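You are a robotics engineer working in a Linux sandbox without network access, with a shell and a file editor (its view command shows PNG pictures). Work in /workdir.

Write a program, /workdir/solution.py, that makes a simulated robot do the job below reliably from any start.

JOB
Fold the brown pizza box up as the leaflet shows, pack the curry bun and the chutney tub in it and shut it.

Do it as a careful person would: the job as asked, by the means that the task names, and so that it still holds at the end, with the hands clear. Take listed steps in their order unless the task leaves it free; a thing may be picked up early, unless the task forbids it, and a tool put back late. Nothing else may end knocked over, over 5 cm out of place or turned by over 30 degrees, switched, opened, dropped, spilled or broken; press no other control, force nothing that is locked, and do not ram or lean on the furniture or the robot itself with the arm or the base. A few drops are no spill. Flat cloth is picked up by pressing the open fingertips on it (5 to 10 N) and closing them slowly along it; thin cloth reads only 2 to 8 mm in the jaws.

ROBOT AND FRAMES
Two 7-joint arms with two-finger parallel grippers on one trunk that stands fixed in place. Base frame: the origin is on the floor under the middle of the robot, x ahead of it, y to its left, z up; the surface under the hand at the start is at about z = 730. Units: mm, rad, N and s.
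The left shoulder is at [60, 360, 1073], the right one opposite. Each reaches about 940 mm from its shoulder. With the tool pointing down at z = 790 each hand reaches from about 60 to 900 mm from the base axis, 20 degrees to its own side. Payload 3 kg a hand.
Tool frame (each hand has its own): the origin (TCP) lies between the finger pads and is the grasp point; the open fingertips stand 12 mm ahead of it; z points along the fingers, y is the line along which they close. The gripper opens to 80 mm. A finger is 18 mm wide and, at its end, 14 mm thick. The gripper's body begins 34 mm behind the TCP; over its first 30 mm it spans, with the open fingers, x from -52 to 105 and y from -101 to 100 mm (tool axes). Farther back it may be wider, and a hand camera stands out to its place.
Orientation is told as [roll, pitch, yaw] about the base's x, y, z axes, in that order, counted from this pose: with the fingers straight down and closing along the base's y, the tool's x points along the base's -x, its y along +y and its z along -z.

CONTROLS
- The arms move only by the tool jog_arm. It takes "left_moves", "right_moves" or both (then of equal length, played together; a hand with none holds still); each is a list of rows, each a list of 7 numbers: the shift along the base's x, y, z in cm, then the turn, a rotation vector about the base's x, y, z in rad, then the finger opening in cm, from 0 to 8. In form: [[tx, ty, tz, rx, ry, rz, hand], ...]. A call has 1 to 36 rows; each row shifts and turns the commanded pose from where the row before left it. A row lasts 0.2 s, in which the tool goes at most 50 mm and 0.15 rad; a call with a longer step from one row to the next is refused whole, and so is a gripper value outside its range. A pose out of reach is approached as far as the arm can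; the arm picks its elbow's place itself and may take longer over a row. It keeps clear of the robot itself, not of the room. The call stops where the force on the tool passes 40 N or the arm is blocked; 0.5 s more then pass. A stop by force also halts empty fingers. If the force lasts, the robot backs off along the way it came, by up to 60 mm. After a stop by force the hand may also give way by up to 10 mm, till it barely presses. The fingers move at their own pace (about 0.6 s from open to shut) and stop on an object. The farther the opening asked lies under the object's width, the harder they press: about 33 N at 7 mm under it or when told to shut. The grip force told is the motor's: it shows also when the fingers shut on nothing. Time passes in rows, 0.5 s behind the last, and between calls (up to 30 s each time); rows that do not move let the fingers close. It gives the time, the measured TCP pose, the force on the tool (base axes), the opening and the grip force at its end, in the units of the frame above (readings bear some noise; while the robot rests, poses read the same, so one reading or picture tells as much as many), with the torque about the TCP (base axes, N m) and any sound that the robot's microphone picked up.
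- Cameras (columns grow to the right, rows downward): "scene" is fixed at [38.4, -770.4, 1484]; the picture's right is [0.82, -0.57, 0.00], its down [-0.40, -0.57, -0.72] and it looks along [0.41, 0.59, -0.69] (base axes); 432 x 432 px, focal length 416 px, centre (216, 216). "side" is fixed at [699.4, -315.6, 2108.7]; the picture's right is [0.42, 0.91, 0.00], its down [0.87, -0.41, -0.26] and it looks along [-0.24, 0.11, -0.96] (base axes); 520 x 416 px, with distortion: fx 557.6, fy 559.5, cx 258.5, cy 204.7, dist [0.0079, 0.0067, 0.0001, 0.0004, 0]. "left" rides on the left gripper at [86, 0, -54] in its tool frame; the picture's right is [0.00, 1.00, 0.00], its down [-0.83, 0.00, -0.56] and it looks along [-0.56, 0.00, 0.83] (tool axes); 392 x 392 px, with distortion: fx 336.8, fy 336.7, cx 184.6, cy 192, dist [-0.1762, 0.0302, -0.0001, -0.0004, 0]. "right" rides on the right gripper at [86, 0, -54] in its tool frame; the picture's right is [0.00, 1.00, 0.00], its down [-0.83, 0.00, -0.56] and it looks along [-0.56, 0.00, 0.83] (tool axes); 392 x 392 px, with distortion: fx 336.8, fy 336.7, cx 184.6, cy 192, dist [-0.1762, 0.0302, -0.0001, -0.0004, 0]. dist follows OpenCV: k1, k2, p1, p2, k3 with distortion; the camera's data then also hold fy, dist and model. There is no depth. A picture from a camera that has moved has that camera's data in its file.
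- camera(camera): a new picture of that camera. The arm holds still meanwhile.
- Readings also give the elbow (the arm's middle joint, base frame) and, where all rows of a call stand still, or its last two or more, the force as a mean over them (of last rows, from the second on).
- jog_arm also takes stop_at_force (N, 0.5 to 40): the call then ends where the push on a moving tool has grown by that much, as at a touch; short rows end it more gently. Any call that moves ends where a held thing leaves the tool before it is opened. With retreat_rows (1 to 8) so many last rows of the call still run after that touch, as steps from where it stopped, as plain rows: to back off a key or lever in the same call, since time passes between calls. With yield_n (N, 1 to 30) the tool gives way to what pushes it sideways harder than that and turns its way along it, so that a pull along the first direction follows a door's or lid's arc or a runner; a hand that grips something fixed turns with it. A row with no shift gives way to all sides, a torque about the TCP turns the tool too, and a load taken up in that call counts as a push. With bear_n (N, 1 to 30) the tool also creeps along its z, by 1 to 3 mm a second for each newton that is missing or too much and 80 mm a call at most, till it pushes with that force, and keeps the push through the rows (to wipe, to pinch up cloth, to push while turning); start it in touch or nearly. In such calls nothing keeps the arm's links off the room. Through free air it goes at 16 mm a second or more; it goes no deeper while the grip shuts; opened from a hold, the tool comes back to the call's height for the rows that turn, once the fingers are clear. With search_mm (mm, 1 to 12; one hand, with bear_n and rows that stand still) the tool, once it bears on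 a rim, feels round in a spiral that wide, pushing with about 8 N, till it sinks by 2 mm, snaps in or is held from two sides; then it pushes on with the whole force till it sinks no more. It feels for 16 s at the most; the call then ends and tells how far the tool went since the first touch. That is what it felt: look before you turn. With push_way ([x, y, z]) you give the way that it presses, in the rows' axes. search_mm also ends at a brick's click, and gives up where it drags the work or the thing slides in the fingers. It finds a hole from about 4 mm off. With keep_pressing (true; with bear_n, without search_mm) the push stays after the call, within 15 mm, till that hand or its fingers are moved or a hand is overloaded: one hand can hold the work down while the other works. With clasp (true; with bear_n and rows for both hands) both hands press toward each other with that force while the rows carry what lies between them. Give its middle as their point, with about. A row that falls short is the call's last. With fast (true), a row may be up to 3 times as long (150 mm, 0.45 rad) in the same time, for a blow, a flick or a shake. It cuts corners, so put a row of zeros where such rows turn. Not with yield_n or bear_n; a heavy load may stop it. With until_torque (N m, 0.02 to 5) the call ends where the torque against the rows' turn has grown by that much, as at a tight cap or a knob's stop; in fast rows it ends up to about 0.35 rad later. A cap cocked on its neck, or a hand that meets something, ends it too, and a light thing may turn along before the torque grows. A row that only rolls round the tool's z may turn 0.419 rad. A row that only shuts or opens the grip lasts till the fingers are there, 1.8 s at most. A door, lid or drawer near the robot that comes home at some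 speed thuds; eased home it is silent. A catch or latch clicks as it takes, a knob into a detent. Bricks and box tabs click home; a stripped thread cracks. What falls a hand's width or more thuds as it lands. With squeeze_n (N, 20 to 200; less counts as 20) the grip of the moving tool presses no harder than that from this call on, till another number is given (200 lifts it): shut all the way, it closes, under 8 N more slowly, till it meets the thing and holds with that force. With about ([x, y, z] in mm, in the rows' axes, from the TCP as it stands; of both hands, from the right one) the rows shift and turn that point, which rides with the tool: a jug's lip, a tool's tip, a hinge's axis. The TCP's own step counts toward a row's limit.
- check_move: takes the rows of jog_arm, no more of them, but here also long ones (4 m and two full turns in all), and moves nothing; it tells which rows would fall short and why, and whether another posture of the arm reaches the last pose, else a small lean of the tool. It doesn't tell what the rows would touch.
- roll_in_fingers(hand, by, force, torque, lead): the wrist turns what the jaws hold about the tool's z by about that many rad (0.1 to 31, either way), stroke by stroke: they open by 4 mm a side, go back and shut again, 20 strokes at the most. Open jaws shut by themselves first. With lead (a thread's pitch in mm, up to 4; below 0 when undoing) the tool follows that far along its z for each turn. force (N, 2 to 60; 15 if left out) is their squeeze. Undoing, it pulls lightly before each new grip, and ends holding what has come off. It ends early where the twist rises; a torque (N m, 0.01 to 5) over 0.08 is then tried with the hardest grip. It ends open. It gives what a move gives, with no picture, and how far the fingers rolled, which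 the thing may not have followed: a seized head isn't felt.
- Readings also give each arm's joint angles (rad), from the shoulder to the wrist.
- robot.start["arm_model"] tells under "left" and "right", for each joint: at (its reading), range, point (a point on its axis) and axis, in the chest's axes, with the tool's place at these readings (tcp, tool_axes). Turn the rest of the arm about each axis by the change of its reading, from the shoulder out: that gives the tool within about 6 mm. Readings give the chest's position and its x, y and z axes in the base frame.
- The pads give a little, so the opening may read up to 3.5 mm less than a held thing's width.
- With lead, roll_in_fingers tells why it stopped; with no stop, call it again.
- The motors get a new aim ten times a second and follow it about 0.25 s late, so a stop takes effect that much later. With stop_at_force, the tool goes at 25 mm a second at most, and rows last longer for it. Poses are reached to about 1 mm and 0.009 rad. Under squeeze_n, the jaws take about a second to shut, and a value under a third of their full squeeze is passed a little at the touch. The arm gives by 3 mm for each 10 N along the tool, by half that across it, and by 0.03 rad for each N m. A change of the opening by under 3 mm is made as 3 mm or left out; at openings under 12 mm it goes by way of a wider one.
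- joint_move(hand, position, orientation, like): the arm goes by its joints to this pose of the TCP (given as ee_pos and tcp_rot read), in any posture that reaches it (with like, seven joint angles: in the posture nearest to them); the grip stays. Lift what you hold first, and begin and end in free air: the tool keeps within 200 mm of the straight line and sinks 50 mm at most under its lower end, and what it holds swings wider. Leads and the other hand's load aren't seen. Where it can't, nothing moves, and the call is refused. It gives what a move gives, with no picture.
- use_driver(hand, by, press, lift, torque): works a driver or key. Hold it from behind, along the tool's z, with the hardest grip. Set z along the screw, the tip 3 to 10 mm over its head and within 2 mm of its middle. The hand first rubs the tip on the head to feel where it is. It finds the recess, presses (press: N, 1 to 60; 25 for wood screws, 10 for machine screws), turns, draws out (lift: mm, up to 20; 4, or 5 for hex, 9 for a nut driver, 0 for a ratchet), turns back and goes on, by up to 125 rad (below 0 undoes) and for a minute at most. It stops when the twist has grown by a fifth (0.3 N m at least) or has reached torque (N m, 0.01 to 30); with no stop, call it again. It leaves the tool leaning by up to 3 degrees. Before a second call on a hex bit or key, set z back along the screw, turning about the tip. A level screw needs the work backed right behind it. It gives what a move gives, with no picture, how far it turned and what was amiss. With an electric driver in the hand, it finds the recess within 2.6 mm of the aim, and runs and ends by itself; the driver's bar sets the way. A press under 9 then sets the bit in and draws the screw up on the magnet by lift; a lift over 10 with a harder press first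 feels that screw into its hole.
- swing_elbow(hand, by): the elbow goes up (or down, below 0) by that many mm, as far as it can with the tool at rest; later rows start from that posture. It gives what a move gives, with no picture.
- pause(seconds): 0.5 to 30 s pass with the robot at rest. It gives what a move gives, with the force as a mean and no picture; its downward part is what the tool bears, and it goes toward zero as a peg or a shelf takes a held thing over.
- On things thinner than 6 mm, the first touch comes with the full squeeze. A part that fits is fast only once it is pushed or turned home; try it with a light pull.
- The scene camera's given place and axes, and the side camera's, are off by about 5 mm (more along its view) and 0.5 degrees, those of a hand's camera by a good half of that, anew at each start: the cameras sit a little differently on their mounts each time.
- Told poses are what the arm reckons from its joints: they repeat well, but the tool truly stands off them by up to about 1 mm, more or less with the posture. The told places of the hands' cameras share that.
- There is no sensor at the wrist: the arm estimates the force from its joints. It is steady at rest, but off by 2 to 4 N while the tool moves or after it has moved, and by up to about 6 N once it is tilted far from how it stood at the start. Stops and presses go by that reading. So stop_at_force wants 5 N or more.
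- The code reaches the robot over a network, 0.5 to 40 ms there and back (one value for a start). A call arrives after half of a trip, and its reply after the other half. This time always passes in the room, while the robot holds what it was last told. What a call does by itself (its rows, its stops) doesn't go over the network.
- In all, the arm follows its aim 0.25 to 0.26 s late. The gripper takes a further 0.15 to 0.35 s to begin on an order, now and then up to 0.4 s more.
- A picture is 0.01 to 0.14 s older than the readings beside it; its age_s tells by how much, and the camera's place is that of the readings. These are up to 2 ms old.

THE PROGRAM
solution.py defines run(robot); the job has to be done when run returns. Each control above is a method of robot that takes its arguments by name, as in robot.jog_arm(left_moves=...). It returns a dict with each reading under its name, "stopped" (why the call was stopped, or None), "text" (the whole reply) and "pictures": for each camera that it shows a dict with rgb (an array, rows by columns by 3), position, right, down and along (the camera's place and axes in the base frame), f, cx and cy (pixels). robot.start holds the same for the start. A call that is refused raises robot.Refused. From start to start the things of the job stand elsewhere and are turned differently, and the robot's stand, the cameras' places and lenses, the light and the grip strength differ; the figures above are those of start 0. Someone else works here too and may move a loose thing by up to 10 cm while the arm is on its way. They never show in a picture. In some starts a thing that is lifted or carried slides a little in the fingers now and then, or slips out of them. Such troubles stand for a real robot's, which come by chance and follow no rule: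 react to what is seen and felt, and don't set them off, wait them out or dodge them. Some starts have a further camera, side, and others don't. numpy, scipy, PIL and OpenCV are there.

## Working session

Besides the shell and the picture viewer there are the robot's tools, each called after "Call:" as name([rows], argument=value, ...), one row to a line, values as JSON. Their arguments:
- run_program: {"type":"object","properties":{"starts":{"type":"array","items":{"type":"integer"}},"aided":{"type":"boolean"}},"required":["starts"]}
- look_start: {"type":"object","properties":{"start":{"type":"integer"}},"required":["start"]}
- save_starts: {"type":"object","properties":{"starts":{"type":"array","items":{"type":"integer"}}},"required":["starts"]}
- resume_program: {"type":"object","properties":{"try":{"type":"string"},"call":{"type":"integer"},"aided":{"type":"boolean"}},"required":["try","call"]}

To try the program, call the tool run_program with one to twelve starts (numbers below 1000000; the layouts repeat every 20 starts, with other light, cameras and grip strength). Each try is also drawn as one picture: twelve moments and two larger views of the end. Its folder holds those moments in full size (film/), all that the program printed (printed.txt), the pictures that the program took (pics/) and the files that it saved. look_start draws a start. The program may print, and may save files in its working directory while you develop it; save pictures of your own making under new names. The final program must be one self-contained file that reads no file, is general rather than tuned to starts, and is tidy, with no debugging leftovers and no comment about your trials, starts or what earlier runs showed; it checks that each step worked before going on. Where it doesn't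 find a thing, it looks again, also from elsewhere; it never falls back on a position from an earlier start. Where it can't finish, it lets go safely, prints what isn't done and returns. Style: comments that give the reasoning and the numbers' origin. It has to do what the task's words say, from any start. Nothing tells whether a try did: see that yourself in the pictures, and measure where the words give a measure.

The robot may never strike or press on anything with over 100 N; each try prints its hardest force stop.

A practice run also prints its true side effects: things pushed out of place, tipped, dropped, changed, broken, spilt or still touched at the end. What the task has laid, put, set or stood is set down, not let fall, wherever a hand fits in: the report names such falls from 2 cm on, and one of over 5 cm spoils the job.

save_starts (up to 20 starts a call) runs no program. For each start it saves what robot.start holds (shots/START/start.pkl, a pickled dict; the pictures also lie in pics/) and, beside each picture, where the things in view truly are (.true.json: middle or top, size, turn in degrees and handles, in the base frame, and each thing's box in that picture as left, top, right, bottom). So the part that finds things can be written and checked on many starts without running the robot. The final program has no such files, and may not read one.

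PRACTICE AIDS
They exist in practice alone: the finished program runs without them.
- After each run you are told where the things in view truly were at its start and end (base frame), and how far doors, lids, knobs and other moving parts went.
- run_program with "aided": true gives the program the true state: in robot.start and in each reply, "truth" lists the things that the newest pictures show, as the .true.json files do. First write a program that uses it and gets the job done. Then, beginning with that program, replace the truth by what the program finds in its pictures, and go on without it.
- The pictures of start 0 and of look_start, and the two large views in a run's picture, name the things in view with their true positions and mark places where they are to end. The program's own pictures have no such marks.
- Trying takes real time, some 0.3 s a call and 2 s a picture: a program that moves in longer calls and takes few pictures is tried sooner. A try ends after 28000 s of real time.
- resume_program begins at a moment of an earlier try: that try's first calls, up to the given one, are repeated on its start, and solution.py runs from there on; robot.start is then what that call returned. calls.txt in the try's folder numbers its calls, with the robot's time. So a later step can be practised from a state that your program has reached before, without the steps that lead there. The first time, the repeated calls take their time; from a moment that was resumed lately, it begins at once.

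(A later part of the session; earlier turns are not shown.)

```bash
cd /workdir; ls; ls src dev tmp | head -100; wc -l src/*; cat mk; cat lg
```

```text
dev
lg
mk
pics
pv
runs
shots
solution.py
src
start0
tmp
dev:
b0.py
b1.py
b2.py
devjob.py
e1.py
e2.py
e3.py
e4.py
ed.py
lib0.py
lib1.py
lib2.py
mk.py
off.py
p1.py
vis.py
wrap.py
x1.py
x2.py
x3.py

src:
a_head.py
b_box.py
c_sight.py
c_things.py
d_hands.py
e_job.py

tmp:
a.png
b.png
bitebase.py
extra.py
lockbase.py
log.txt
mos.py
p.py
r.py
r020.png
r022.png
reach.py
reach2.py
s0.png
scenes0.png
scenes1.png
t1.py
t2.py
t3.py
t4.py
t5.py
t6.py
t7.py
t8.py
tab.py
top.py
   51 src/a_head.py
  111 src/b_box.py
  253 src/c_sight.py
   58 src/c_things.py
  138 src/d_hands.py
  599 src/e_job.py
 1210 total
#!/usr/bin/env python3
"""mk final | mk [trust=1] [until=word] [tries=n] [run=057_start4 after=word] [extra=file]"""
import sys, glob, pickle, base64, os
os.chdir('/workdir')
src = ''.join(open(f).read() for f in sorted(glob.glob('src/*.py')))
if sys.argv[1:] != ['final']:
    o = dict(a.split('=') for a in sys.argv[1:])
    src += open('dev/wrap.py').read() + f"TRUST = {o.get('trust', 0)}; UNTIL = {o.get('until', '').replace('_', ' ')!r}; TRIES = {o.get('tries', 0)}\n"
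    if 'run' in o:
        d = glob.glob(f"runs/{o['run']}*")[0]; f, = glob.glob(f"{d}/state_*{o['after']}*.pkl"); b = open(f, 'rb').read()
        print('resume', d[5:], 'call', pickle.loads(b)['n'])
        src += f'STATE = _pickle.loads(_b64.b64decode({base64.b64encode(b)!r}))\n'
    else: src += 'STATE = None\n'
    src += open('dev/devjob.py').read()
    if 'extra' in o: src += open(o['extra']).read()
open('solution.py', 'w').write(src); compile(src, 'solution.py', 'exec')
#!/bin/bash
# lg run [pattern]: the log without picture lines and without the resting other hand
d=/workdir/runs/$1; [ -d $d ] || d=$(ls -d /workdir/runs/$1* | tail -1); grep -v " cam " $d/log.txt | grep -E "${2:-.}" | cut -c1-${3:-200}; grep -A12 Traceback $d/printed.txt; true
```

```bash
cd /workdir; cat src/a_head.py src/b_box.py
```

```text
import math

import cv2
import numpy as np
from scipy.optimize import least_squares
from scipy.spatial.transform import Rotation

TABLE_Z = 730.0        # told by the task
TIP_AHEAD = 12.0       # the fingertips stand this far ahead of the TCP
OPEN = 80.0            # widest opening of the jaws
FINGER_THICK = 14.0    # along the closing line
FINGER_WIDE = 18.0     # across it
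LEFT, RIGHT = 'left', 'right'
LOST = 'left the tool'  # words of the stop for a lost load


class Failed(Exception):
    """A step did not come off."""


def cos_sin(degrees):
    return math.cos(math.radians(degrees)), math.sin(math.radians(degrees))


def turn_x(degrees):
    c, s = cos_sin(degrees)
    return np.array([[1, 0, 0], [0, c, -s], [0, s, c]])


def turn_y(degrees):
    c, s = cos_sin(degrees)
    return np.array([[c, 0, s], [0, 1, 0], [-s, 0, c]])


def turn_z(degrees):
    c, s = cos_sin(degrees)
    return np.array([[c, -s, 0], [s, c, 0], [0, 0, 1]])


def vec(*numbers):
    return np.array(numbers, float)


def unit(vectors):
    return vectors / np.linalg.norm(vectors, axis=-1, keepdims=True)


# Tool axes with the fingers straight down. Turned by a quarter, with its camera toward its own
# shoulder's side, a hand takes only 52 mm of room toward the other one, and its jaws close along u.
DOWN = np.diag([-1.0, 1.0, -1.0])
ACROSS = {LEFT: turn_z(-90) @ DOWN, RIGHT: turn_z(90) @ DOWN}


# --------------------------------------------------------------------------------------- the box
# Box frame: the origin is on the table under the middle of the base, v points to the front wall,
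# u to the side that is farther from the robot, w up. Sizes are measured on the flat blank.

CARD = 3.0                      # thickness; the creases turn about the middle of it
BASE_U, BASE_V = 86.4, 91.6     # creases round the base
SIDE_V, SIDE_DEEP = 88.0, 43.4  # half length and depth of a side; the ears hang on its ends
FRONT_EDGE_V = 183.0            # free edge of front wall, wall top and inner wall
LID_V, FLAP_V = -134.6, -307.5  # creases at the two ends of the lid
WING_U, WING_DEEP = 81.8, 35.2
FLAP_DEEP = 34.7
WALL_TOP = 46.6                 # height of the folded front wall
FAR, NEAR = 1, -1               # sign of u
FRONT, BACK = 1, -1             # sign of v


class Panel:
    """A flat convex piece of the blank. Its first two corners lie on the crease to its parent."""

    def __init__(self, parent, corners):
        self.parent = parent
        corners = np.array(corners, float)
        edges = np.roll(corners, -1, axis=0) - corners
        normals = unit(edges) @ [[0, -1], [1, 0]]
        normals *= np.sign((corners[0] - corners.mean(axis=0)) @ normals[0])
        self.corners, self.normals, self.limits = corners, normals, (corners * normals).sum(axis=1)
        self.pivot = vec(*corners[0], CARD / 2)
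        self.axis = np.cross([*-normals[0], 0], [0, 0, 1])
        spots = [(corner + edge * part, normal)
                 for corner, edge, normal, length in zip(corners, edges, normals, np.linalg.norm(edges, axis=1))
                 for part in np.arange(2.5, length - 2, 3) / length]
        self.rim, self.outward = (np.array(column) for column in zip(*spots))


def _panels():
    def strip(u0, v0, u1, v1):
        return [(-u0, v0), (u0, v0), (u1, v1), (-u1, v1)]

    panels = {'base': Panel(None, strip(BASE_U, -BASE_V, BASE_U, BASE_V)),
              'front wall': Panel('base', strip(87.8, BASE_V, 87.8, 134.7)),
              'wall top': Panel('front wall', strip(85.5, 134.7, 85.5, 141.6)),
              'inner wall': Panel('wall top', strip(84.3, 141.6, 81.4, FRONT_EDGE_V)),
              'back wall': Panel('base', strip(87.8, -BASE_V, 87.8, LID_V)),
              'lid': Panel('back wall', strip(82.4, LID_V, 82.4, FLAP_V)),
              'flap': Panel('lid', strip(77.2, FLAP_V, 65.2, FLAP_V - FLAP_DEEP))}
    side, wing = BASE_U + SIDE_DEEP, WING_U + WING_DEEP
    for sign in (FAR, NEAR):
        def mirrored(*corners):
            return [(sign * u, v) for u, v in corners]

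        panels['side', sign] = Panel('base', mirrored(
            (BASE_U, -SIDE_V), (BASE_U, SIDE_V), (side, SIDE_V), (side, -SIDE_V)))
        panels['tab', sign] = Panel('inner wall', mirrored(
            (32, FRONT_EDGE_V), (64, FRONT_EDGE_V), (63, 185.9), (33, 185.9)))
        panels['wing', sign] = Panel('lid', mirrored(
            (WING_U, -301.6), (WING_U, -139.8), (94.5, -144.9), (105, -156), (wing, -178), (wing, -287.2)))
        for end, tip in ((FRONT, 144.7), (BACK, 138.6)):
            panels['ear', sign, end] = Panel(('side', sign), mirrored(
                (89.3, end * SIDE_V), (127.8, end * SIDE_V), (127.8, end * (tip - 20)), (117.8, end * tip),
                (89.3, end * tip)))
    return panels


PANELS = _panels()


class Box:
    """Where the box lies ('x', 'y', 'yaw') and how far each panel is folded up, in degrees."""

    PLACE = ('x', 'y', 'yaw')

    def __init__(self, values=()):
        self.values = {**dict.fromkeys((*self.PLACE, *PANELS), 0.0), **dict(values)}

    def __getitem__(self, name):
        return self.values[name]

    def but(self, changes):
        return Box({**self.values, **dict(changes)})

    @property
    def place(self):
        return vec(*(self[name] for name in self.PLACE))

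    def frames(self):
        """For each panel the turn and shift that take it from the flat blank to the base frame."""
        frames = {'base': (turn_z(self['yaw']), vec(self['x'], self['y'], TABLE_Z))}
        for name, panel in PANELS.items():
            if panel.parent:
                turn, shift = frames[panel.parent]
                fold = cv2.Rodrigues(panel.axis * math.radians(self[name]))[0]
                frames[name] = turn @ fold, shift + turn @ (panel.pivot - fold @ panel.pivot)
        return frames

    def faces(self, eye):
        """For each panel: its frame, the eye in that frame and the height of the face seen from there."""
        for name, (turn, shift) in self.frames().items():
            own_eye = turn.T @ (eye - shift)
            yield name, turn, shift, own_eye, CARD * (own_eye[2] > CARD / 2)

    def covers(self, eye, rays):
        """Which of the rays meet a face of the card."""
        hit = np.zeros(len(rays), bool)
        for name, turn, _, own_eye, height in self.faces(eye):
            own_rays = rays @ turn
            reach = (height - own_eye[2]) / (own_rays[:, 2] + 1e-12)
            spots = own_eye[:2] + reach[:, None] * own_rays[:, :2]
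            hit |= (reach > 0) & (spots @ PANELS[name].normals.T <= PANELS[name].limits).all(axis=1)
        return hit
```

```bash
cd /workdir; cat src/d_hands.py
```

```text
# ---------------------------------------------------------------------------------------- moving

class Hands:
    """Moves the hands. Places are those of the fingertips' middle, in the frame last set."""

    # Joint angles with the elbows swung out (about 35 and 55 degrees), which keeps the wrists apart.
    POSTURE = {LEFT: [-0.28, 0.68, 1.15, 2.13, -0.83, 0.89, -0.2],
               RIGHT: [1.68, -0.96, -1.52, 2.63, -1.2, 1.07, -0.47]}
    SHOULDER = {LEFT: vec(60, 360), RIGHT: vec(60, -360)}
    ROWS_A_CALL = 36
    ROW_TURN = 0.13        # rad, under the 0.15 allowed

    def __init__(self, robot):
        self.robot = robot
        self.reading = robot.start
        self.aim = {hand: self.pose(hand) for hand in (LEFT, RIGHT)}
        self.grip = {LEFT: OPEN, RIGHT: OPEN}
        self.set_frame(0, 0, 0)

    def set_frame(self, x, y, yaw):
        self.origin, self.axes = vec(x, y, TABLE_Z), turn_z(yaw)

    def pose(self, hand):
        """Measured TCP and tool axes in the base frame."""
        turn = Rotation.from_euler('xyz', self.reading[hand + '_tcp_rot']).as_matrix()
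        return vec(*self.reading[hand + '_ee_pos']), turn @ DOWN

    def _tip_of(self, tcp, tool):
        return self.axes.T @ (tcp + TIP_AHEAD * tool[:, 2] - self.origin)

    def tip(self, hand):
        return self._tip_of(*self.pose(hand))

    def aimed_tip(self, hand):
        return self._tip_of(*self.aim[hand])

    def aimed_tool(self, hand):
        return self.axes.T @ self.aim[hand][1]

    def force(self, hand):
        return self.axes.T @ vec(*self.reading[hand + '_contact_force'])

    def opening(self, hand):
        return self.reading[hand + '_opening']

    def grip_force(self, hand):
        return self.reading[hand + '_grip_force']

    def reachable(self, hand, tip):
        """The nearest place at that height which the arm reaches with the fingers down. The higher the
        hand, the sooner the elbow is fully bent."""
        away = (self.origin + self.axes @ vec(*tip))[:2] - self.SHOULDER[hand]
        distance = np.linalg.norm(away)
        change = np.clip(distance, np.interp(tip[2], (10, 75, 170), (245, 305, 320)), 795) - distance
        return vec(*tip) + self.axes.T @ vec(*unit(away), 0) * change

    def _placed(self, tip, tool):
        tool = self.axes @ tool
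        return self.origin + self.axes @ vec(*tip) - TIP_AHEAD * tool[:, 2], tool

    def _rows(self, hand, stops, tool, grip, step, least=1):
        """Rows through the stops: each a place, or a pair of a place and tool axes."""
        tool = self.aimed_tool(hand) if tool is None else tool
        grip = self.grip[hand] if grip is None else grip
        rows, (tcp, axes) = [], self.aim[hand]
        for stop in stops:
            to_tcp, to_axes = self._placed(*stop) if len(stop) == 2 else self._placed(stop, tool)
            shift, turn = to_tcp - tcp, Rotation.from_matrix(to_axes @ axes.T).as_rotvec()
            count = max(least, math.ceil(np.linalg.norm(shift) / step), math.ceil(np.linalg.norm(turn) / self.ROW_TURN))
            rows += [[float(n) for n in (*shift / count / 10, *turn / count, grip / 10)]] * count
            tcp, axes = to_tcp, to_axes
        return rows

    def _play(self, rows, **options):
        length = max(map(len, rows.values()))
        rows = {hand: own + [[0.0] * 6 + own[-1][6:]] * (length - len(own)) for hand, own in rows.items()}
        for first in range(0, length, self.ROWS_A_CALL):
            part = {hand: own[first:first + self.ROWS_A_CALL] for hand, own in rows.items()}
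            self.reading = self.robot.jog_arm(**{hand + '_moves': own for hand, own in part.items()}, **options)
            for hand, own in part.items():
                tcp, axes = self.aim[hand]
                for row in own:
                    tcp, axes = tcp + 10 * vec(*row[:3]), Rotation.from_rotvec(row[3:6]).as_matrix() @ axes
                self.aim[hand], self.grip[hand] = (tcp, axes), 10 * own[-1][6]
            short = [f'{key}: {text}' for key, text in self.reading.items() if 'out of reach' in key]
            if self.reading['stopped'] or short:
                self.aim = {hand: self.pose(hand) for hand in self.aim}
                raise Failed(short[0] if short else self.reading['stopped'])

    def go(self, hand, *stops, tool=None, grip=None, step=40, **options):
        """Through the stops, at most step mm a row."""
        self._play({hand: self._rows(hand, stops, tool, grip, step)}, **options)

    def fly(self, hand, *stops, **options):
        """A move that ends in free air. The arm settles about 1 mm off its aim; taking the measured
        pose as the aim makes the next move correct that."""
        self.go(hand, *stops, **options)
        self.aim[hand] = self.pose(hand)

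    def fly_both(self, left, right, grip=None):
        """Each hand to one stop, in step with the other, so that they keep their distance on the way."""
        stops = {LEFT: [left], RIGHT: [right]}
        count = max(len(self._rows(hand, stops[hand], None, grip, 40)) for hand in stops)
        self._play({hand: self._rows(hand, stops[hand], None, grip, 40, count) for hand in stops})
        self.aim = {hand: self.pose(hand) for hand in self.aim}

    def shift(self, hand, *by, **options):
        self.go(hand, self.aimed_tip(hand) + by, **options)

    def jaws(self, hand, grip, rows=3, **options):
        """A light touch that ends while the jaws move stops the call as a lost load; they go on regardless."""
        try:
            self.go(hand, *[self.aimed_tip(hand)] * rows, grip=grip, **options)
        except Failed as trouble:
            if LOST not in str(trouble):
                raise

    def touch_down(self, hand):
        """Lowers the hand slowly till it meets something; gives the fingertips' height there."""
        try:
            self.shift(hand, 0, 0, -4 - self.tip(hand)[2], step=2.5, stop_at_force=6)
        except Failed:
            pass
        return self.tip(hand)[2]

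    def wait(self, seconds):
        self.reading = self.robot.pause(seconds=seconds)

    def take_posture(self, hand, tip, tool):
        tcp, axes = self._placed(tip, tool)
        angles = Rotation.from_matrix(axes @ DOWN.T).as_euler('xyz')
        self.reading = self.robot.joint_move(hand=hand, position=tcp.tolist(), orientation=angles.tolist(),
                                             like=self.POSTURE[hand])
        self.aim[hand] = self.pose(hand)
        if self.reading['stopped']:
            raise Failed(self.reading['stopped'])
```

```bash
cd /workdir; sed -n 1,330p src/e_job.py
```

```text
class Edge:
    """The free edge of a panel, and the lower corner of the finger that works on it."""

    def __init__(self, panel, hand, crease, outward, depth, tool, grip, corner):
        self.panel, self.hand, self.depth, self.tool, self.grip = panel, hand, depth, tool, grip
        self.outward = vec(*outward, 0)
        self.start = vec(*crease, 0) - corner[0] * self.outward - vec(0, 0, corner[1])

    @classmethod
    def hooked(cls, panel, hand, u, v, depth):
        """By the inner face of one finger of the open hand, rolled a little to keep the other one off the card."""
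        sign = panel[1]
        return cls(panel, hand, (sign * u, v), (sign, 0), depth, turn_y(2.5 * sign) @ ACROSS[hand], OPEN, (39.5, -2.3))

    def at(self, out, up):
        """Where the fingertips' middle is with that corner so far out from the crease and up from the table."""
        return self.start + out * self.outward + vec(0, 0, up)

    def arc(self, angle, into, under):
        """The corner against the panel standing at that angle, under mm below its edge and pressed into it."""
        c, s = cos_sin(angle)
        if angle > 90:
            out, up = (self.depth - under) * c, (self.depth - under) * s
        else:
            out, up = (self.depth - into) * c, (self.depth - 0.3 * into) * s - under
        return self.at(out + CARD / 2 * s, up + CARD / 2 * (1 - c))


def on_lid(back_wall, lid, along, u=0.0, inside=0.0):
    """A place on the lid's outer face, along mm from its crease, with back wall and lid at these angles."""
    turn, shift = Box({'back wall': back_wall, 'lid': lid}).frames()['lid']
    return turn @ vec(u, LID_V - along, inside) + shift - vec(0, 0, TABLE_Z)


def check(condition, trouble):
    if not condition:
        raise Failed(trouble)


# --------------------------------------------------------------------------------------- the job

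class Job:
    TRIES = 3
    HOME = {LEFT: (470, 60, 200), RIGHT: (470, -480, 200)}      # free air with room for a joint move
    BEST_SPOT = vec(450, -135)      # both hands reach all of the blank here
    VIEW_HEIGHT = 170               # from here a camera takes in the blank's whole width

    def __init__(self, robot):
        self.robot = robot
        self.hands = Hands(robot)
        self.cameras = {LEFT: Camera(), RIGHT: Camera()}
        self.box = Box()
        self.clutter = self.table_edge = None
        self.last_seen = {}     # of bun and tub
        self.held = None        # hand and v at which the box is pressed down

    def steps(self):
        return [('find the blank', self.survey),
                ('fold the near side up', lambda: self.fold_side(NEAR)),
                ('move the blank to free room', lambda: self.move_box(215)),
                ('fold the far side up', lambda: self.fold_side(FAR)),
                ('fold the back ears in', lambda: self.fold_ears(BACK, 150)),
                ('fold the front ears in', lambda: self.fold_ears(FRONT, 105)),
                ('fold the front wall up', self.fold_front_wall),
                ('lock the inner wall', self.lock_inner_wall),
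                ('move the tray within reach', self.move_tray),
                ('set the back ears', lambda: self.fold_ears(BACK, 165, dwell=8)),
                ('fold the near wing', lambda: self.fold_wing(NEAR)),
                ('fold the far wing', lambda: self.fold_wing(FAR)),
                ('fold the flap', self.fold_flap),
                ('raise back wall and lid', self.raise_lid),
                ('pack the curry bun', lambda: self.pack(BUN)),
                ('pack the chutney tub', lambda: self.pack(TUB)),
                ('shut the box', self.shut)]

    def work(self):
        steps = self.steps()
        for done, (name, step) in enumerate(steps):
            if not self.attempt(name, step):
                print('Not done:', '; '.join(name for name, _ in steps[done:]))
                return
        print('The box is folded, packed and shut.')

    def attempt(self, name, step):
        for tried in range(self.TRIES):
            try:
                if tried:
                    self.find_again()
                step()
                return True
            except (Failed, self.robot.Refused) as trouble:
                print(f'Could not {name}: {trouble}')
                self.let_go()
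        return False

    def let_go(self):
        """Opens jaws that hold something and lifts both hands off the work."""
        self.held = None
        for hand in (LEFT, RIGHT):
            try:
                if self.hands.opening(hand) > 1.5:
                    self.hands.jaws(hand, min(self.hands.opening(hand) + 16, OPEN))
                u, v, w = self.hands.tip(hand)
                self.hands.fly(hand, self.hands.reachable(hand, (u, v, max(w, 110))), step=20)
            except (Failed, self.robot.Refused) as trouble:
                print(f'The {hand} hand could not draw back: {trouble}')

    # ---- looking

    def picture(self, hand):
        data = self.robot.camera(camera=hand)['pictures'][hand]
        return Picture(self.cameras[hand], data, [
            (*self.hands.pose(each), hand_blocks(self.hands.opening(each), each == hand)) for each in (LEFT, RIGHT)])

    def believe(self, box):
        self.box = box
        self.hands.set_frame(*box.place)

    def fit(self, box, pictures, changed=None):
        """changed gives panels with the range of angles they may stand at; other folded ones may have crept."""
        changed = changed or {}
        box = sweep(box, pictures, [[{name: angle} for angle in range(low, high + 1, 4)]
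                                    for name, (low, high) in changed.items()])
        loose = {name: 10 if name in changed else 3 for name in PANELS if name in changed or box[name]}
        box, share = fit_box(box, pictures, {'x': 6, 'y': 6, 'yaw': 2, **loose})
        check(share > 0.35, 'the box is not seen where it was')
        self.believe(box)

    def look(self, hands, changed=None):
        self.fit(self.box, [self.picture(hand) for hand in hands], changed)

    def view(self, hand, v, height=VIEW_HEIGHT, u=0):
        return self.hands.reachable(hand, (u, v, height)), ACROSS[hand]

    def look_from(self, hand, v, changed=None, u=0):
        """From over the middle, a side or wing at 50 degrees has the outline of a flat one; from over its crease
        it has not."""
        self.hands.fly(hand, self.view(hand, v, u=u), grip=OPEN)
        self.look([hand], changed)

    def go_home(self):
        self.hands.set_frame(0, 0, 0)
        for hand in (RIGHT, LEFT):
            x, y, height = self.hands.tip(hand)
            if height < 200:
                self.hands.fly(hand, self.hands.reachable(hand, (x, y, 230)))
            self.hands.take_posture(hand, self.HOME[hand], ACROSS[hand])
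        self.hands.set_frame(*self.box.place)

    def survey(self):
        """Finds the blank, the things and free room from high up, and learns the cameras' true places from
        the blank's outline seen from several sides."""
        hands, pictures = self.hands, []
        hands.set_frame(0, 0, 0)
        tool = turn_y(24) @ DOWN        # the cameras then look nearly straight down
        for left_y, right_y in ((300, -90), (60, -370)):
            hands.fly_both(((430, left_y, 320), tool), ((430, right_y, 320), tool), grip=OPEN)
            pictures += [self.picture(LEFT), self.picture(RIGHT)]
        box, share = fit_box(TopView(pictures).find_box(Box()), pictures, {'x': 20, 'y': 20, 'yaw': 5})
        check(share > 0.2, 'no blank is in view')
        for thing in (BUN, TUB):
            self.last_seen[thing] = next((place for place in map(thing.find, pictures) if place is not None), None)

        self.believe(box)
        self.go_home()
        views = []
        for left_v, right_v, height in ((110, -130, self.VIEW_HEIGHT), (150, -240, 100)):
            hands.fly_both(self.view(LEFT, left_v, height), self.view(RIGHT, right_v, height))
            views += [self.picture(LEFT), self.picture(RIGHT)]
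        box, share = fit_box(box, pictures + views, {'x': 20, 'y': 20, 'yaw': 5}, list(self.cameras.values()))
        check(share > 0.45, 'the blank is not seen alike from all sides')
        self.believe(box)
        top = TopView(pictures)
        self.clutter, self.table_edge = top.clutter(box), top.table_edge()

    def free_spot(self, front_room):
        """The place for the box, squared up to the robot, that leaves the hands room all round it."""
        def cost(spot):
            low, high = spot + (-150, -375), spot + (170, front_room)
            intrusion = np.minimum(self.clutter - low, high - self.clutter).min(axis=1)
            return 20 * intrusion.max(initial=0) + np.linalg.norm(spot - self.BEST_SPOT)

        return min((vec(x, y) for x in np.arange(max(self.table_edge + 105, 380), 540, 5) for y in range(-270, -110, 5)),
                   key=cost)

    def find_again(self):
        """After a mishap: looks from both ends for the box as it was last folded."""
        if self.clutter is None:
            return
        self.go_home()
        self.hands.fly_both(self.view(LEFT, 150, 240), self.view(RIGHT, -230, 240), grip=OPEN)
        pictures, box = [self.picture(LEFT), self.picture(RIGHT)], self.box
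        for reach in (120, 40, 15):
            choices = [[{name: box[name] + scale * by} for by in np.linspace(-reach, reach, 17)]
                       for name, scale in (('x', 1), ('y', 1), ('yaw', 0.3))]
            box = sweep(box, pictures, choices + [self.lid_choice()])
        self.fit(box, pictures)

    def lid_choice(self):
        """How back wall and lid may stand: once the flap is folded, anyhow."""
        if not self.box['flap']:
            return [{}]
        return [{'back wall': wall, 'lid': lid} for wall in range(0, 91, 6) for lid in range(0, wall + 7, 6)]

    # ---- holding and moving the box

    def release(self):
        if self.held:
            hand, v = self.held
            self.held = None
            self.hands.fly(hand, (0, v, 70))

    def hold(self, hand, v, other_v, force=27):
        """Presses the card onto the table with the open fingers, while the other hand waits at other_v.
        The friction of 27 N stands up to a bite; 40 N would stop the arm."""
        hands, other = self.hands, LEFT if hand == RIGHT else RIGHT
        if self.held == (hand, v):
            return
        self.release()
        stops = {hand: self.view(hand, v, 90), other: self.view(other, other_v)}
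        hands.fly_both(stops[LEFT], stops[RIGHT], grip=OPEN)
        self.look([other, hand])
        hands.fly(hand, (0, v, 12), tool=ACROSS[hand], step=30)
        hands.go(hand, (0, v, 4), (0, v, 3 - force / 3.5), step=2)
        self.held = hand, v
        for _ in range(3):
            missing = force - hands.force(hand)[2]
            if missing < 2.5:
                return
            hands.shift(hand, 0, 0, -missing / 3, step=2.5)     # the arm gives 3 mm for 10 N
        check(hands.force(hand)[2] > force / 2, 'the holding hand meets nothing')

    def pinch_side(self, hand, sign, v, tool):
        """Takes a side between the jaws, which sets it upright."""
        hands = self.hands
        hands.fly(hand, *[hands.reachable(hand, (sign * 92, v, w)) for w in (75, 48)], (sign * 92, v, 14),
                  tool=tool, grip=OPEN, step=25)
        hands.go(hand, (sign * 92, v, 9), (sign * BASE_U, v, 9), step=3)
        hands.jaws(hand, 0, rows=5, squeeze_n=35)
        check(1 < hands.opening(hand) < 8, 'the side is not between the jaws')

    def unpinch(self, hand):
        self.hands.jaws(hand, OPEN)
        u, v, _ = self.hands.aimed_tip(hand)
        self.hands.fly(hand, *[self.hands.reachable(hand, (u, v, w)) for w in (48, 75)])

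    def move_box(self, front_room):
        """Slides the box to a free spot by its near side."""
        hands, goal = self.hands, vec(*self.free_spot(front_room), 0)
        for _ in range(self.TRIES):
            if (np.abs(self.box.place - goal) < (12, 15, 3)).all():
                return
            self.release()
            hands.set_frame(0, 0, 0)
            hands.fly(RIGHT, (470, -530, 170), tool=ACROSS[RIGHT])
            hands.set_frame(*self.box.place)
            self.look_from(LEFT, 60)
            self.pinch_side(LEFT, NEAR, 0, ACROSS[LEFT])
            start = self.box.place
            hands.set_frame(0, 0, 0)
            hands.go(LEFT, *[(turn_z(yaw) @ vec(-BASE_U, 0, 9) + (x, y, 0), turn_z(yaw) @ ACROSS[LEFT])
                             for x, y, yaw in np.linspace(start, goal, 13)[1:]], step=15)
            self.believe(self.box.but(zip(Box.PLACE, goal)))
            self.unpinch(LEFT)
            hands.fly_both(self.view(LEFT, 110), self.view(RIGHT, -130))
            self.look([LEFT, RIGHT])
        raise Failed('the box does not follow the hand')

    def move_tray(self):
        """With the front folded up, the tray can come nearer to the left hand, which has to reach the lid."""
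        if np.linalg.norm(self.box.place[:2] + (0, -187) - Hands.SHOULDER[LEFT]) > 792 or abs(self.box['yaw']) > 5:
            self.move_box(115)

    # ---- folding

    def pry(self, edge, into, view_v):
        """Gets a flat panel off the table. The fingertip stands on the table beside it, is pressed against
        its cut edge and takes it up by friction. Let go at 48 degrees, the panel stays some degrees up."""
        hands, hand, depth = self.hands, edge.hand, edge.depth
        for more in (0, 1, -1, 2):
            if self.box[edge.panel] > 6:
                return
            hands.fly(hand, edge.at(depth + 7, 70), edge.at(depth + 7, 8), tool=edge.tool, grip=edge.grip, step=30)
            hands.go(hand, edge.at(depth + 6, 2.5), *[edge.at(depth + 6, up) for up in np.arange(1.6, -2.1, -0.9)], step=3)
            level = vec(0, 0, np.clip(hands.tip(hand)[2] - edge.at(0, 0)[2], -1, 1))
            bite = [edge.at(depth + 6, 0.8), edge.at(depth - 3.5, 0.8), edge.at(depth - 3.5, -2.5),
                    edge.at(depth - into - more, -2.5)]
            hands.go(hand, *(bite + level), step=2.5)
            press = into + more - max(hands.force(hand) @ edge.outward - 21, 0) / 2     # 2 N a mm; stay well under 40
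            hands.go(hand, *[edge.arc(angle, press + angle / 20, 2.5) + level for angle in range(6, 49, 7)], step=8)
            caught = (np.linalg.norm(hands.force(hand)) > 3.5
                      and np.linalg.norm(hands.tip(hand) - hands.aimed_tip(hand)) > 1.5)
            hands.go(hand, edge.at(depth + 6, 35), edge.at(depth + 6, 80), step=20)
            self.look_from(hand, view_v, {edge.panel: (0, 24)})
            if caught and self.box[edge.panel] > 2:
                return
        raise Failed('its edge does not come off the table')

    def bend(self, edge, top, under, dwell=0, press=()):
        """Slides the finger under a pried panel and carries it over to the angle top. Card keeps about 0.63
        of what it is bent past 30 degrees, and more the longer it is kept there."""
        hands, hand, depth = self.hands, edge.hand, edge.depth
        rest = max(self.box[edge.panel], 0)
        out = depth * cos_sin(rest)[0]
        hands.fly(hand, edge.at(out + 8, depth + 30), edge.at(out + 8, 8), tool=edge.tool, grip=edge.grip, step=30)
        way = [edge.arc(angle, 5, under) for angle in (*range(20, top, 10), top) if angle > rest]
        hands.go(hand, edge.at(out + 5, 2), edge.at(out - 3, 2), *way, *press, step=6)
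        if dwell:
            hands.wait(dwell)
        back = [edge.arc(angle, 5, under) for angle in range(top - 10, 60, -15)]
        hands.go(hand, *back, edge.at(0.8 * depth + 5, 0.75 * depth), edge.at(0.8 * depth + 5, depth + 40), step=20)

    def fold_side(self, sign):
        edge = Edge.hooked(('side', sign), LEFT, BASE_U, 58, SIDE_DEEP)
        self.hold(RIGHT, -55, 130)
        self.pry(edge, 12, 130)
        self.bend(edge, 128, 10, dwell=20)
        self.look_from(LEFT, 130, {edge.panel: (0, 90)}, u=80 * sign)
        check(self.box[edge.panel] > 50, 'it does not stay up')

    def fold_ears(self, end, top, dwell=0):
        """The outer finger of the half open hand sweeps each ear round its crease, 36 mm out from it."""
        hands, hand, grip = self.hands, LEFT if end == FRONT else RIGHT, 50
        if end == FRONT:
            self.hold(RIGHT, -55, 130)
        else:
            self.hold(LEFT, 55 if self.box['front wall'] else 112, -130, force=18)
        height = 25
```

```bash
cd /workdir; sed -n 330,700p src/e_job.py
```

```text
        height = 25
        hands.fly(hand, hands.reachable(hand, (0, end * 170, 75)), (0, end * 170, height), tool=ACROSS[hand], grip=grip)
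        for sign in (FAR, NEAR):
            slope = 1 / math.tan(math.radians(self.box['side', sign] + 5))
            roll = turn_y(-7 * sign)    # takes the wrist away from the leaflet, or from the right shoulder

            def against(angle, gap=0.0):
                c, s = cos_sin(angle)
                clear = FINGER_THICK / 2 * abs(c) + FINGER_WIDE / 2 * abs(s) + CARD / 2 + gap
                u, v = BASE_U + 30 * slope - 36 * s + clear * c, SIDE_V + 36 * c + clear * s
                return vec(sign * u, end * v, height + 22 * slope * s) - roll[:, 0] * sign * (grip + FINGER_THICK) / 2

            def beyond(tip):
                return tip[0], end * 170, tip[2]

            first = max(self.box['ear', sign, end] - 25, 0)
            hands.go(hand, beyond(against(first, 14)), against(first, 14), tool=roll @ ACROSS[hand], step=30)
            hands.go(hand, *map(against, np.linspace(first, top, 11)), step=15)
            if dwell:
                hands.wait(dwell)
            hands.go(hand, *map(against, range(top - 15, 44, -15)), against(45, 10), beyond(against(45, 10)), step=20)
        hands.go(hand, hands.reachable(hand, (0, end * 170, 75)))
        ears = [('ear', sign, end) for sign in (FAR, NEAR)]
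        self.believe(self.box.but(dict.fromkeys(ears, 0.63 * (top - 30) + 1.5 * dwell)))
        self.look_from(hand, 130 * end, dict.fromkeys(ears, (0, 110)))
        check(min(self.box[ear] for ear in ears) > 35, 'an ear still stands out')

    def fold_front_wall(self):
        """Front wall, wall top and inner wall go up as one, pushed with the side of the shut fingers."""
        edge = Edge('front wall', LEFT, (0, BASE_V), (0, 1), FRONT_EDGE_V - BASE_V, ACROSS[LEFT], 0, (-FINGER_WIDE / 2, 0))
        self.hold(RIGHT, -55, 130)
        self.pry(edge, 9, 170)
        self.bend(edge, 110, 15)
        self.look_from(LEFT, 170, {'front wall': (0, 90)})
        check(self.box['front wall'] > 30, 'it does not stay up')

    def lock_inner_wall(self):
        """The rear finger pushes the inner wall over the ears and down, the jaws press it against the front
        wall till its tabs are in their slots. Meanwhile the right hand sets one side after the other
        upright, so that its ear gets between the two walls."""
        hands, leaning = self.hands, turn_x(15) @ ACROSS[RIGHT]     # away from the left hand
        self.release()
        self.pinch_side(RIGHT, FAR, -65, leaning)
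        hands.shift(RIGHT, 0, 0, -7, step=2)
        hands.fly(LEFT, (0, 215, 110), (0, 215, 45), tool=DOWN, grip=30)
        roof = ((169, 50), (149, 62), (129, 72), (114, 76), (103, 71), (95, 64), (90, 57), (87, 52))
        hands.go(LEFT, *[(0, v, w) for v, w in roof], step=6)
        hands.shift(RIGHT, 0, 0, 7, step=3)
        self.unpinch(RIGHT)
        self.pinch_side(RIGHT, NEAR, -65, leaning)
        hands.go(LEFT, (0, 83, 45), (0, 81, 38), (0, 80, 30), (0, 80, 10), step=3)
        self.unpinch(RIGHT)
        hands.go(LEFT, (0, 80, 4.5), step=2)
        for _ in range(self.TRIES):
            hands.go(LEFT, *[(0, 85, 4.5)] * 8, grip=0, squeeze_n=200, step=2)
            locked = hands.opening(LEFT) < 13       # three layers of card are 9 mm
            hands.jaws(LEFT, 30, rows=5)
            if locked:
                break
        hands.shift(LEFT, 0, 0, 60, step=20)
        check(locked, 'the two walls do not come together')
        hands.fly(LEFT, (0, 88, 56), grip=0)
        hands.go(LEFT, (0, 88, WALL_TOP - 6), step=2)
        hands.go(LEFT, (0, 88, 90))
        self.believe(self.box.but({'front wall': 90, 'wall top': 82, 'inner wall': 98, ('side', FAR): 88,
                                   ('side', NEAR): 88, ('ear', FAR, FRONT): 90, ('ear', NEAR, FRONT): 90}))
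        hands.fly_both(self.view(LEFT, 130), self.view(RIGHT, -130), grip=OPEN)
        walls = dict.fromkeys(('front wall', ('side', FAR), ('side', NEAR)), (45, 95))
        self.look([LEFT, RIGHT], walls)
        check(min(self.box[name] for name in walls) > 80, 'the walls spring open')

    def fold_wing(self, sign):
        """A wing has to stand square by itself to pass inside the side: it is pressed down flat for a while."""
        if sign == NEAR:
            hand, v, view_v = LEFT, -187, -120
            self.hold(RIGHT, -298, view_v)
        else:
            hand, v, view_v = RIGHT, -278, -330
            self.hold(LEFT, -165, view_v)
        edge = Edge.hooked(('wing', sign), hand, WING_U, v, WING_DEEP)
        self.pry(edge, 12, view_v)
        self.bend(edge, 160, 9, dwell=20, press=[edge.at(-25, up) for up in (9, 7, 5)])
        self.look_from(hand, view_v, {edge.panel: (0, 110)}, u=75 * sign)
        check(self.box[edge.panel] > 82, 'it springs back too far')

    def fold_flap(self):
        """The flap has to stay about 15 degrees short of square: its spring is what holds the lid shut."""
        place = 'flap', RIGHT, (0, FLAP_V), (0, -1), FLAP_DEEP
        self.hold(LEFT, -185, -350)
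        self.pry(Edge(*place, DOWN, 0, (-FINGER_THICK, 0)), 8, -350)
        self.bend(Edge(*place, ACROSS[RIGHT], 0, (-FINGER_WIDE / 2, 0)), 145, 8)
        self.release()
        self.hands.fly_both(self.view(LEFT, 55), (self.view(RIGHT, -260, u=-40)[0], DOWN), grip=OPEN)     # along the crease
        self.look([LEFT, RIGHT], {'flap': (0, 110)})
        check(self.box['flap'] > 55, 'it springs back too far')

    def raise_lid(self):
        """The lid is lifted by its far wing till it stays off the table, then pushed upright from behind."""
        hands = self.hands
        self.hold(LEFT, 55, -250, force=16)
        if self.box['back wall'] < 12:
            def by_wing(angle):
                return on_lid(angle, 0, 127, WING_U, 13.5), turn_x(15 - 0.8 * angle) @ ACROSS[RIGHT]

            tip, tool = by_wing(0)
            hands.fly(RIGHT, tip + (0, -13, 50), tool=tool, grip=30)
            hands.go(RIGHT, tip, step=15)
            hands.jaws(RIGHT, 0, rows=5, squeeze_n=20)
            check(1 < hands.opening(RIGHT) < 8, 'the wing is not between the jaws')
            hands.go(RIGHT, *map(by_wing, (*range(5, 71, 6), *range(64, 21, -7))), step=25)
            hands.jaws(RIGHT, 30)
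            hands.shift(RIGHT, *hands.aimed_tool(RIGHT)[:, 2] * -50)
            self.look_from(RIGHT, -300, {'back wall': (0, 45)})
            check(self.box['back wall'] > 12, 'the lid falls back onto the table')

        tool = turn_x(30) @ ACROSS[RIGHT]

        def behind(angle):
            return on_lid(min(angle, 90), max(angle - 90, 0), 160) - turn_x(30) @ vec(0, FINGER_WIDE / 2, 0)

        first = self.box['back wall'] - 4
        hands.fly(RIGHT, behind(first) + (0, -50, 90), behind(first) + (0, -45, 0), tool=tool, grip=0)
        hands.go(RIGHT, *map(behind, np.linspace(first, 103, 13)), step=20)
        hands.wait(30)
        hands.go(RIGHT, *map(behind, np.linspace(95, 35, 8)), behind(35) + (0, -40, 0), behind(35) + (0, -40, 60), step=25)
        self.release()
        hands.fly_both(self.view(LEFT, 130), self.view(RIGHT, -320, 200), grip=OPEN)
        self.look([LEFT, RIGHT], {'back wall': (0, 80)})
        check(self.box['back wall'] > 30, 'the back wall does not stay up')

    # ---- packing

    def search(self, thing):
        """Looks where the thing was last seen, then round there, then all over the left hand's part of the table."""
        hands, last = self.hands, self.last_seen[thing]
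        views = [(x, y, 260) for y in (120, 320, -100) for x in (400, 600)]
        if last is not None:
            views = [(*last[:2], 150), (*last[:2], 260)] + views
        hands.set_frame(0, 0, 0)
        for x, y, height in views:
            # Its camera stands 86 mm aside and looks 34 degrees inward: this brings the place between the fingers.
            hands.fly(LEFT, hands.reachable(LEFT, (x, y - 20 + 0.25 * height, height)), tool=ACROSS[LEFT], grip=OPEN)
            place = thing.find(self.picture(LEFT))
            if place is not None:
                return place
        raise Failed('it is nowhere to be seen')

    def hover(self, thing, place):
        """Comes close over the thing, jaws across it, till a last look finds it still there."""
        hands = self.hands
        for _ in range(4):
            yaw = (place[3] + 135) % 180 - 135 if thing is BUN else 0      # least turn to how it goes into the box
            hands.set_frame(*place[:2], yaw)
            hands.fly(LEFT, (20, 0, 85), tool=DOWN, grip=72)
            seen = thing.find(self.picture(LEFT))
            if seen is not None and np.linalg.norm(seen[:2] - place[:2]) < 15:
                hands.set_frame(*seen[:2], yaw + ((seen[3] - yaw + 90) % 180 - 90 if thing is BUN else 0))
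                self.last_seen[thing] = seen
                return seen
            place = self.search(thing) if seen is None else seen
        raise Failed('it does not lie still')

    def in_tray(self, thing, place):
        """Whether the thing stands on the base, clear of where wings and flap come down."""
        u, v, _ = turn_z(-self.box['yaw']) @ (place[:3] - vec(self.box['x'], self.box['y'], 0))
        extent = np.linalg.norm(turn_z(place[3] - self.box['yaw']) * thing.half_axes, axis=1)
        return abs(u) + extent[0] < 76 and -84 < v - extent[1] and v + extent[1] < 72 and place[2] < 12

    def take(self, thing):
        """Takes the thing that lies under the hand, and gives the height of the fingertips over its foot."""
        hands = self.hands
        hands.fly(LEFT, (0, 0, 50), tool=DOWN)
        foot = hands.touch_down(LEFT)       # on the board, the table or the card
        check(foot < BOARD + 6, 'a finger meets it from above')
        hands.go(LEFT, (0, 0, foot + 4.5), step=3)
        hands.jaws(LEFT, 56, squeeze_n=20)
        for width in (thing.grip, thing.grip - 3.2):
            hands.jaws(LEFT, width)
            for _ in range(4):      # jaws that take a soft thing for a rigid one press on for a moment, then come back
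                hands.wait(1)
                if hands.opening(LEFT) > width - 1:
                    break
            if self.holds(least=0.9):
                return hands.tip(LEFT)[2] - foot
        raise Failed('the jaws close on nothing')

    def holds(self, least=0.6):
        """Empty jaws read under 0.3 N. The reading is noisy, so a low one is taken again."""
        for _ in range(3):
            if self.hands.grip_force(LEFT) > least:
                return True
            self.hands.wait(0.5)
        return False

    def carry(self, tip, **options):
        """So light a grip may be told as lost when it is not. After any other stop the thing is set down."""
        for _ in range(self.TRIES):
            try:
                self.hands.fly(LEFT, tip, **options)
                check(self.holds(), 'it has slipped out of the jaws')
                return
            except Failed as trouble:
                check(self.holds(), 'it has slipped out of the jaws')
                if LOST not in str(trouble):
                    break
        self.hands.touch_down(LEFT)
        raise Failed('the hand does not get there with it')

    def pack(self, thing):
        """The bun goes lengthwise into the near half, the tub beside it: both stay clear of wings and flap."""
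        hands = self.hands
        u, tool = (-24, ACROSS[LEFT]) if thing is BUN else (40, DOWN)
        place = self.search(thing)
        if self.in_tray(thing, place):
            return
        self.hover(thing, place)
        over_foot = self.take(thing)
        height = WALL_TOP + 6 + over_foot
        self.carry((0, 0, height), step=10)
        hands.set_frame(*self.box.place)
        self.carry((u, -5, height), tool=tool, step=20)
        self.carry((u, -5, CARD + over_foot + 5), step=10)
        self.carry((u, -5, CARD + over_foot), step=2)
        hands.jaws(LEFT, 62, rows=4)
        hands.go(LEFT, (u, -5, 90), step=20)
        hands.fly(LEFT, self.view(LEFT, 30, 150), grip=OPEN)
        picture = self.picture(LEFT)
        self.fit(self.box, [picture, self.picture(RIGHT)])
        place = self.last_seen[thing] = thing.find(picture)
        check(place is not None and self.in_tray(thing, place), 'it does not lie inside the tray')

    # ---- shutting

    def shut(self):
        """The front finger of the open right hand brings the lid over. The left fingertips first keep the tray
        from sliding, then bend the flap in behind the front wall."""
        hands = self.hands
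        back_wall, first = self.box['back wall'], self.box['back wall'] + self.box['lid'] - 7

        def pushing(angle):
            """angle counts back wall and lid together. The finger backs toward the crease to make room."""
            wall = min(back_wall + angle - first - 7, 90)
            along, lean = np.interp(angle, (110, 145, 160), (160, 87, 76)), np.interp(angle, (130, 160), (30, 20))
            corner = OPEN / 2 + FINGER_THICK * (180 - angle > lean)
            return on_lid(wall, angle - wall, along) - turn_x(lean) @ vec(0, corner, 0), turn_x(lean) @ DOWN

        hands.fly(LEFT, ((0, 170, 130), DOWN), ((0, 170, 130), ACROSS[RIGHT]), ((0, 125, 70), turn_x(-60) @ ACROSS[RIGHT]),
                  grip=0)
        hands.go(LEFT, (0, 96, 45), step=8)
        tip, tool = pushing(first)
        hands.fly(RIGHT, tip + (0, -50, 70), tip + (0, -25, 0), tool=tool, grip=OPEN)
        hands.go(RIGHT, *map(pushing, np.linspace(first, 150, 20)), step=15)
        hands.go(RIGHT, *map(pushing, (160, 166)), step=3, stop_at_force=12)        # a wing that lands on a side stops it
        hands.go(LEFT, (0, 112, 45), (0, 112, 56.5), (0, 95, 56.5), step=8)
        hands.go(LEFT, (0, 83, 56.5), step=2)
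        hands.go(RIGHT, pushing(172), step=1)
        hands.go(LEFT, (0, 125, 58), step=5)
        hands.go(RIGHT, pushing(180), step=1, stop_at_force=20)
        hands.shift(RIGHT, 0, -4, 15, step=5)
        hands.fly(RIGHT, (0, -110, 130), step=20)
        hands.fly(LEFT, ((0, 170, 130), ACROSS[RIGHT]), ((0, 170, 150), DOWN))
        self.believe(self.box.but({'back wall': 89, 'lid': 91, 'flap': 88}))
        hands.fly_both(self.view(LEFT, 200, 110), self.view(RIGHT, -200, 110), grip=OPEN)
        pictures = [self.picture(LEFT), self.picture(RIGHT)]
        self.fit(sweep(self.box, pictures, [self.lid_choice()]), pictures, {'lid': (0, 96)})
        check(self.box['lid'] > 86, 'the lid does not stay down')


def run(robot):
    Job(robot).work()
```

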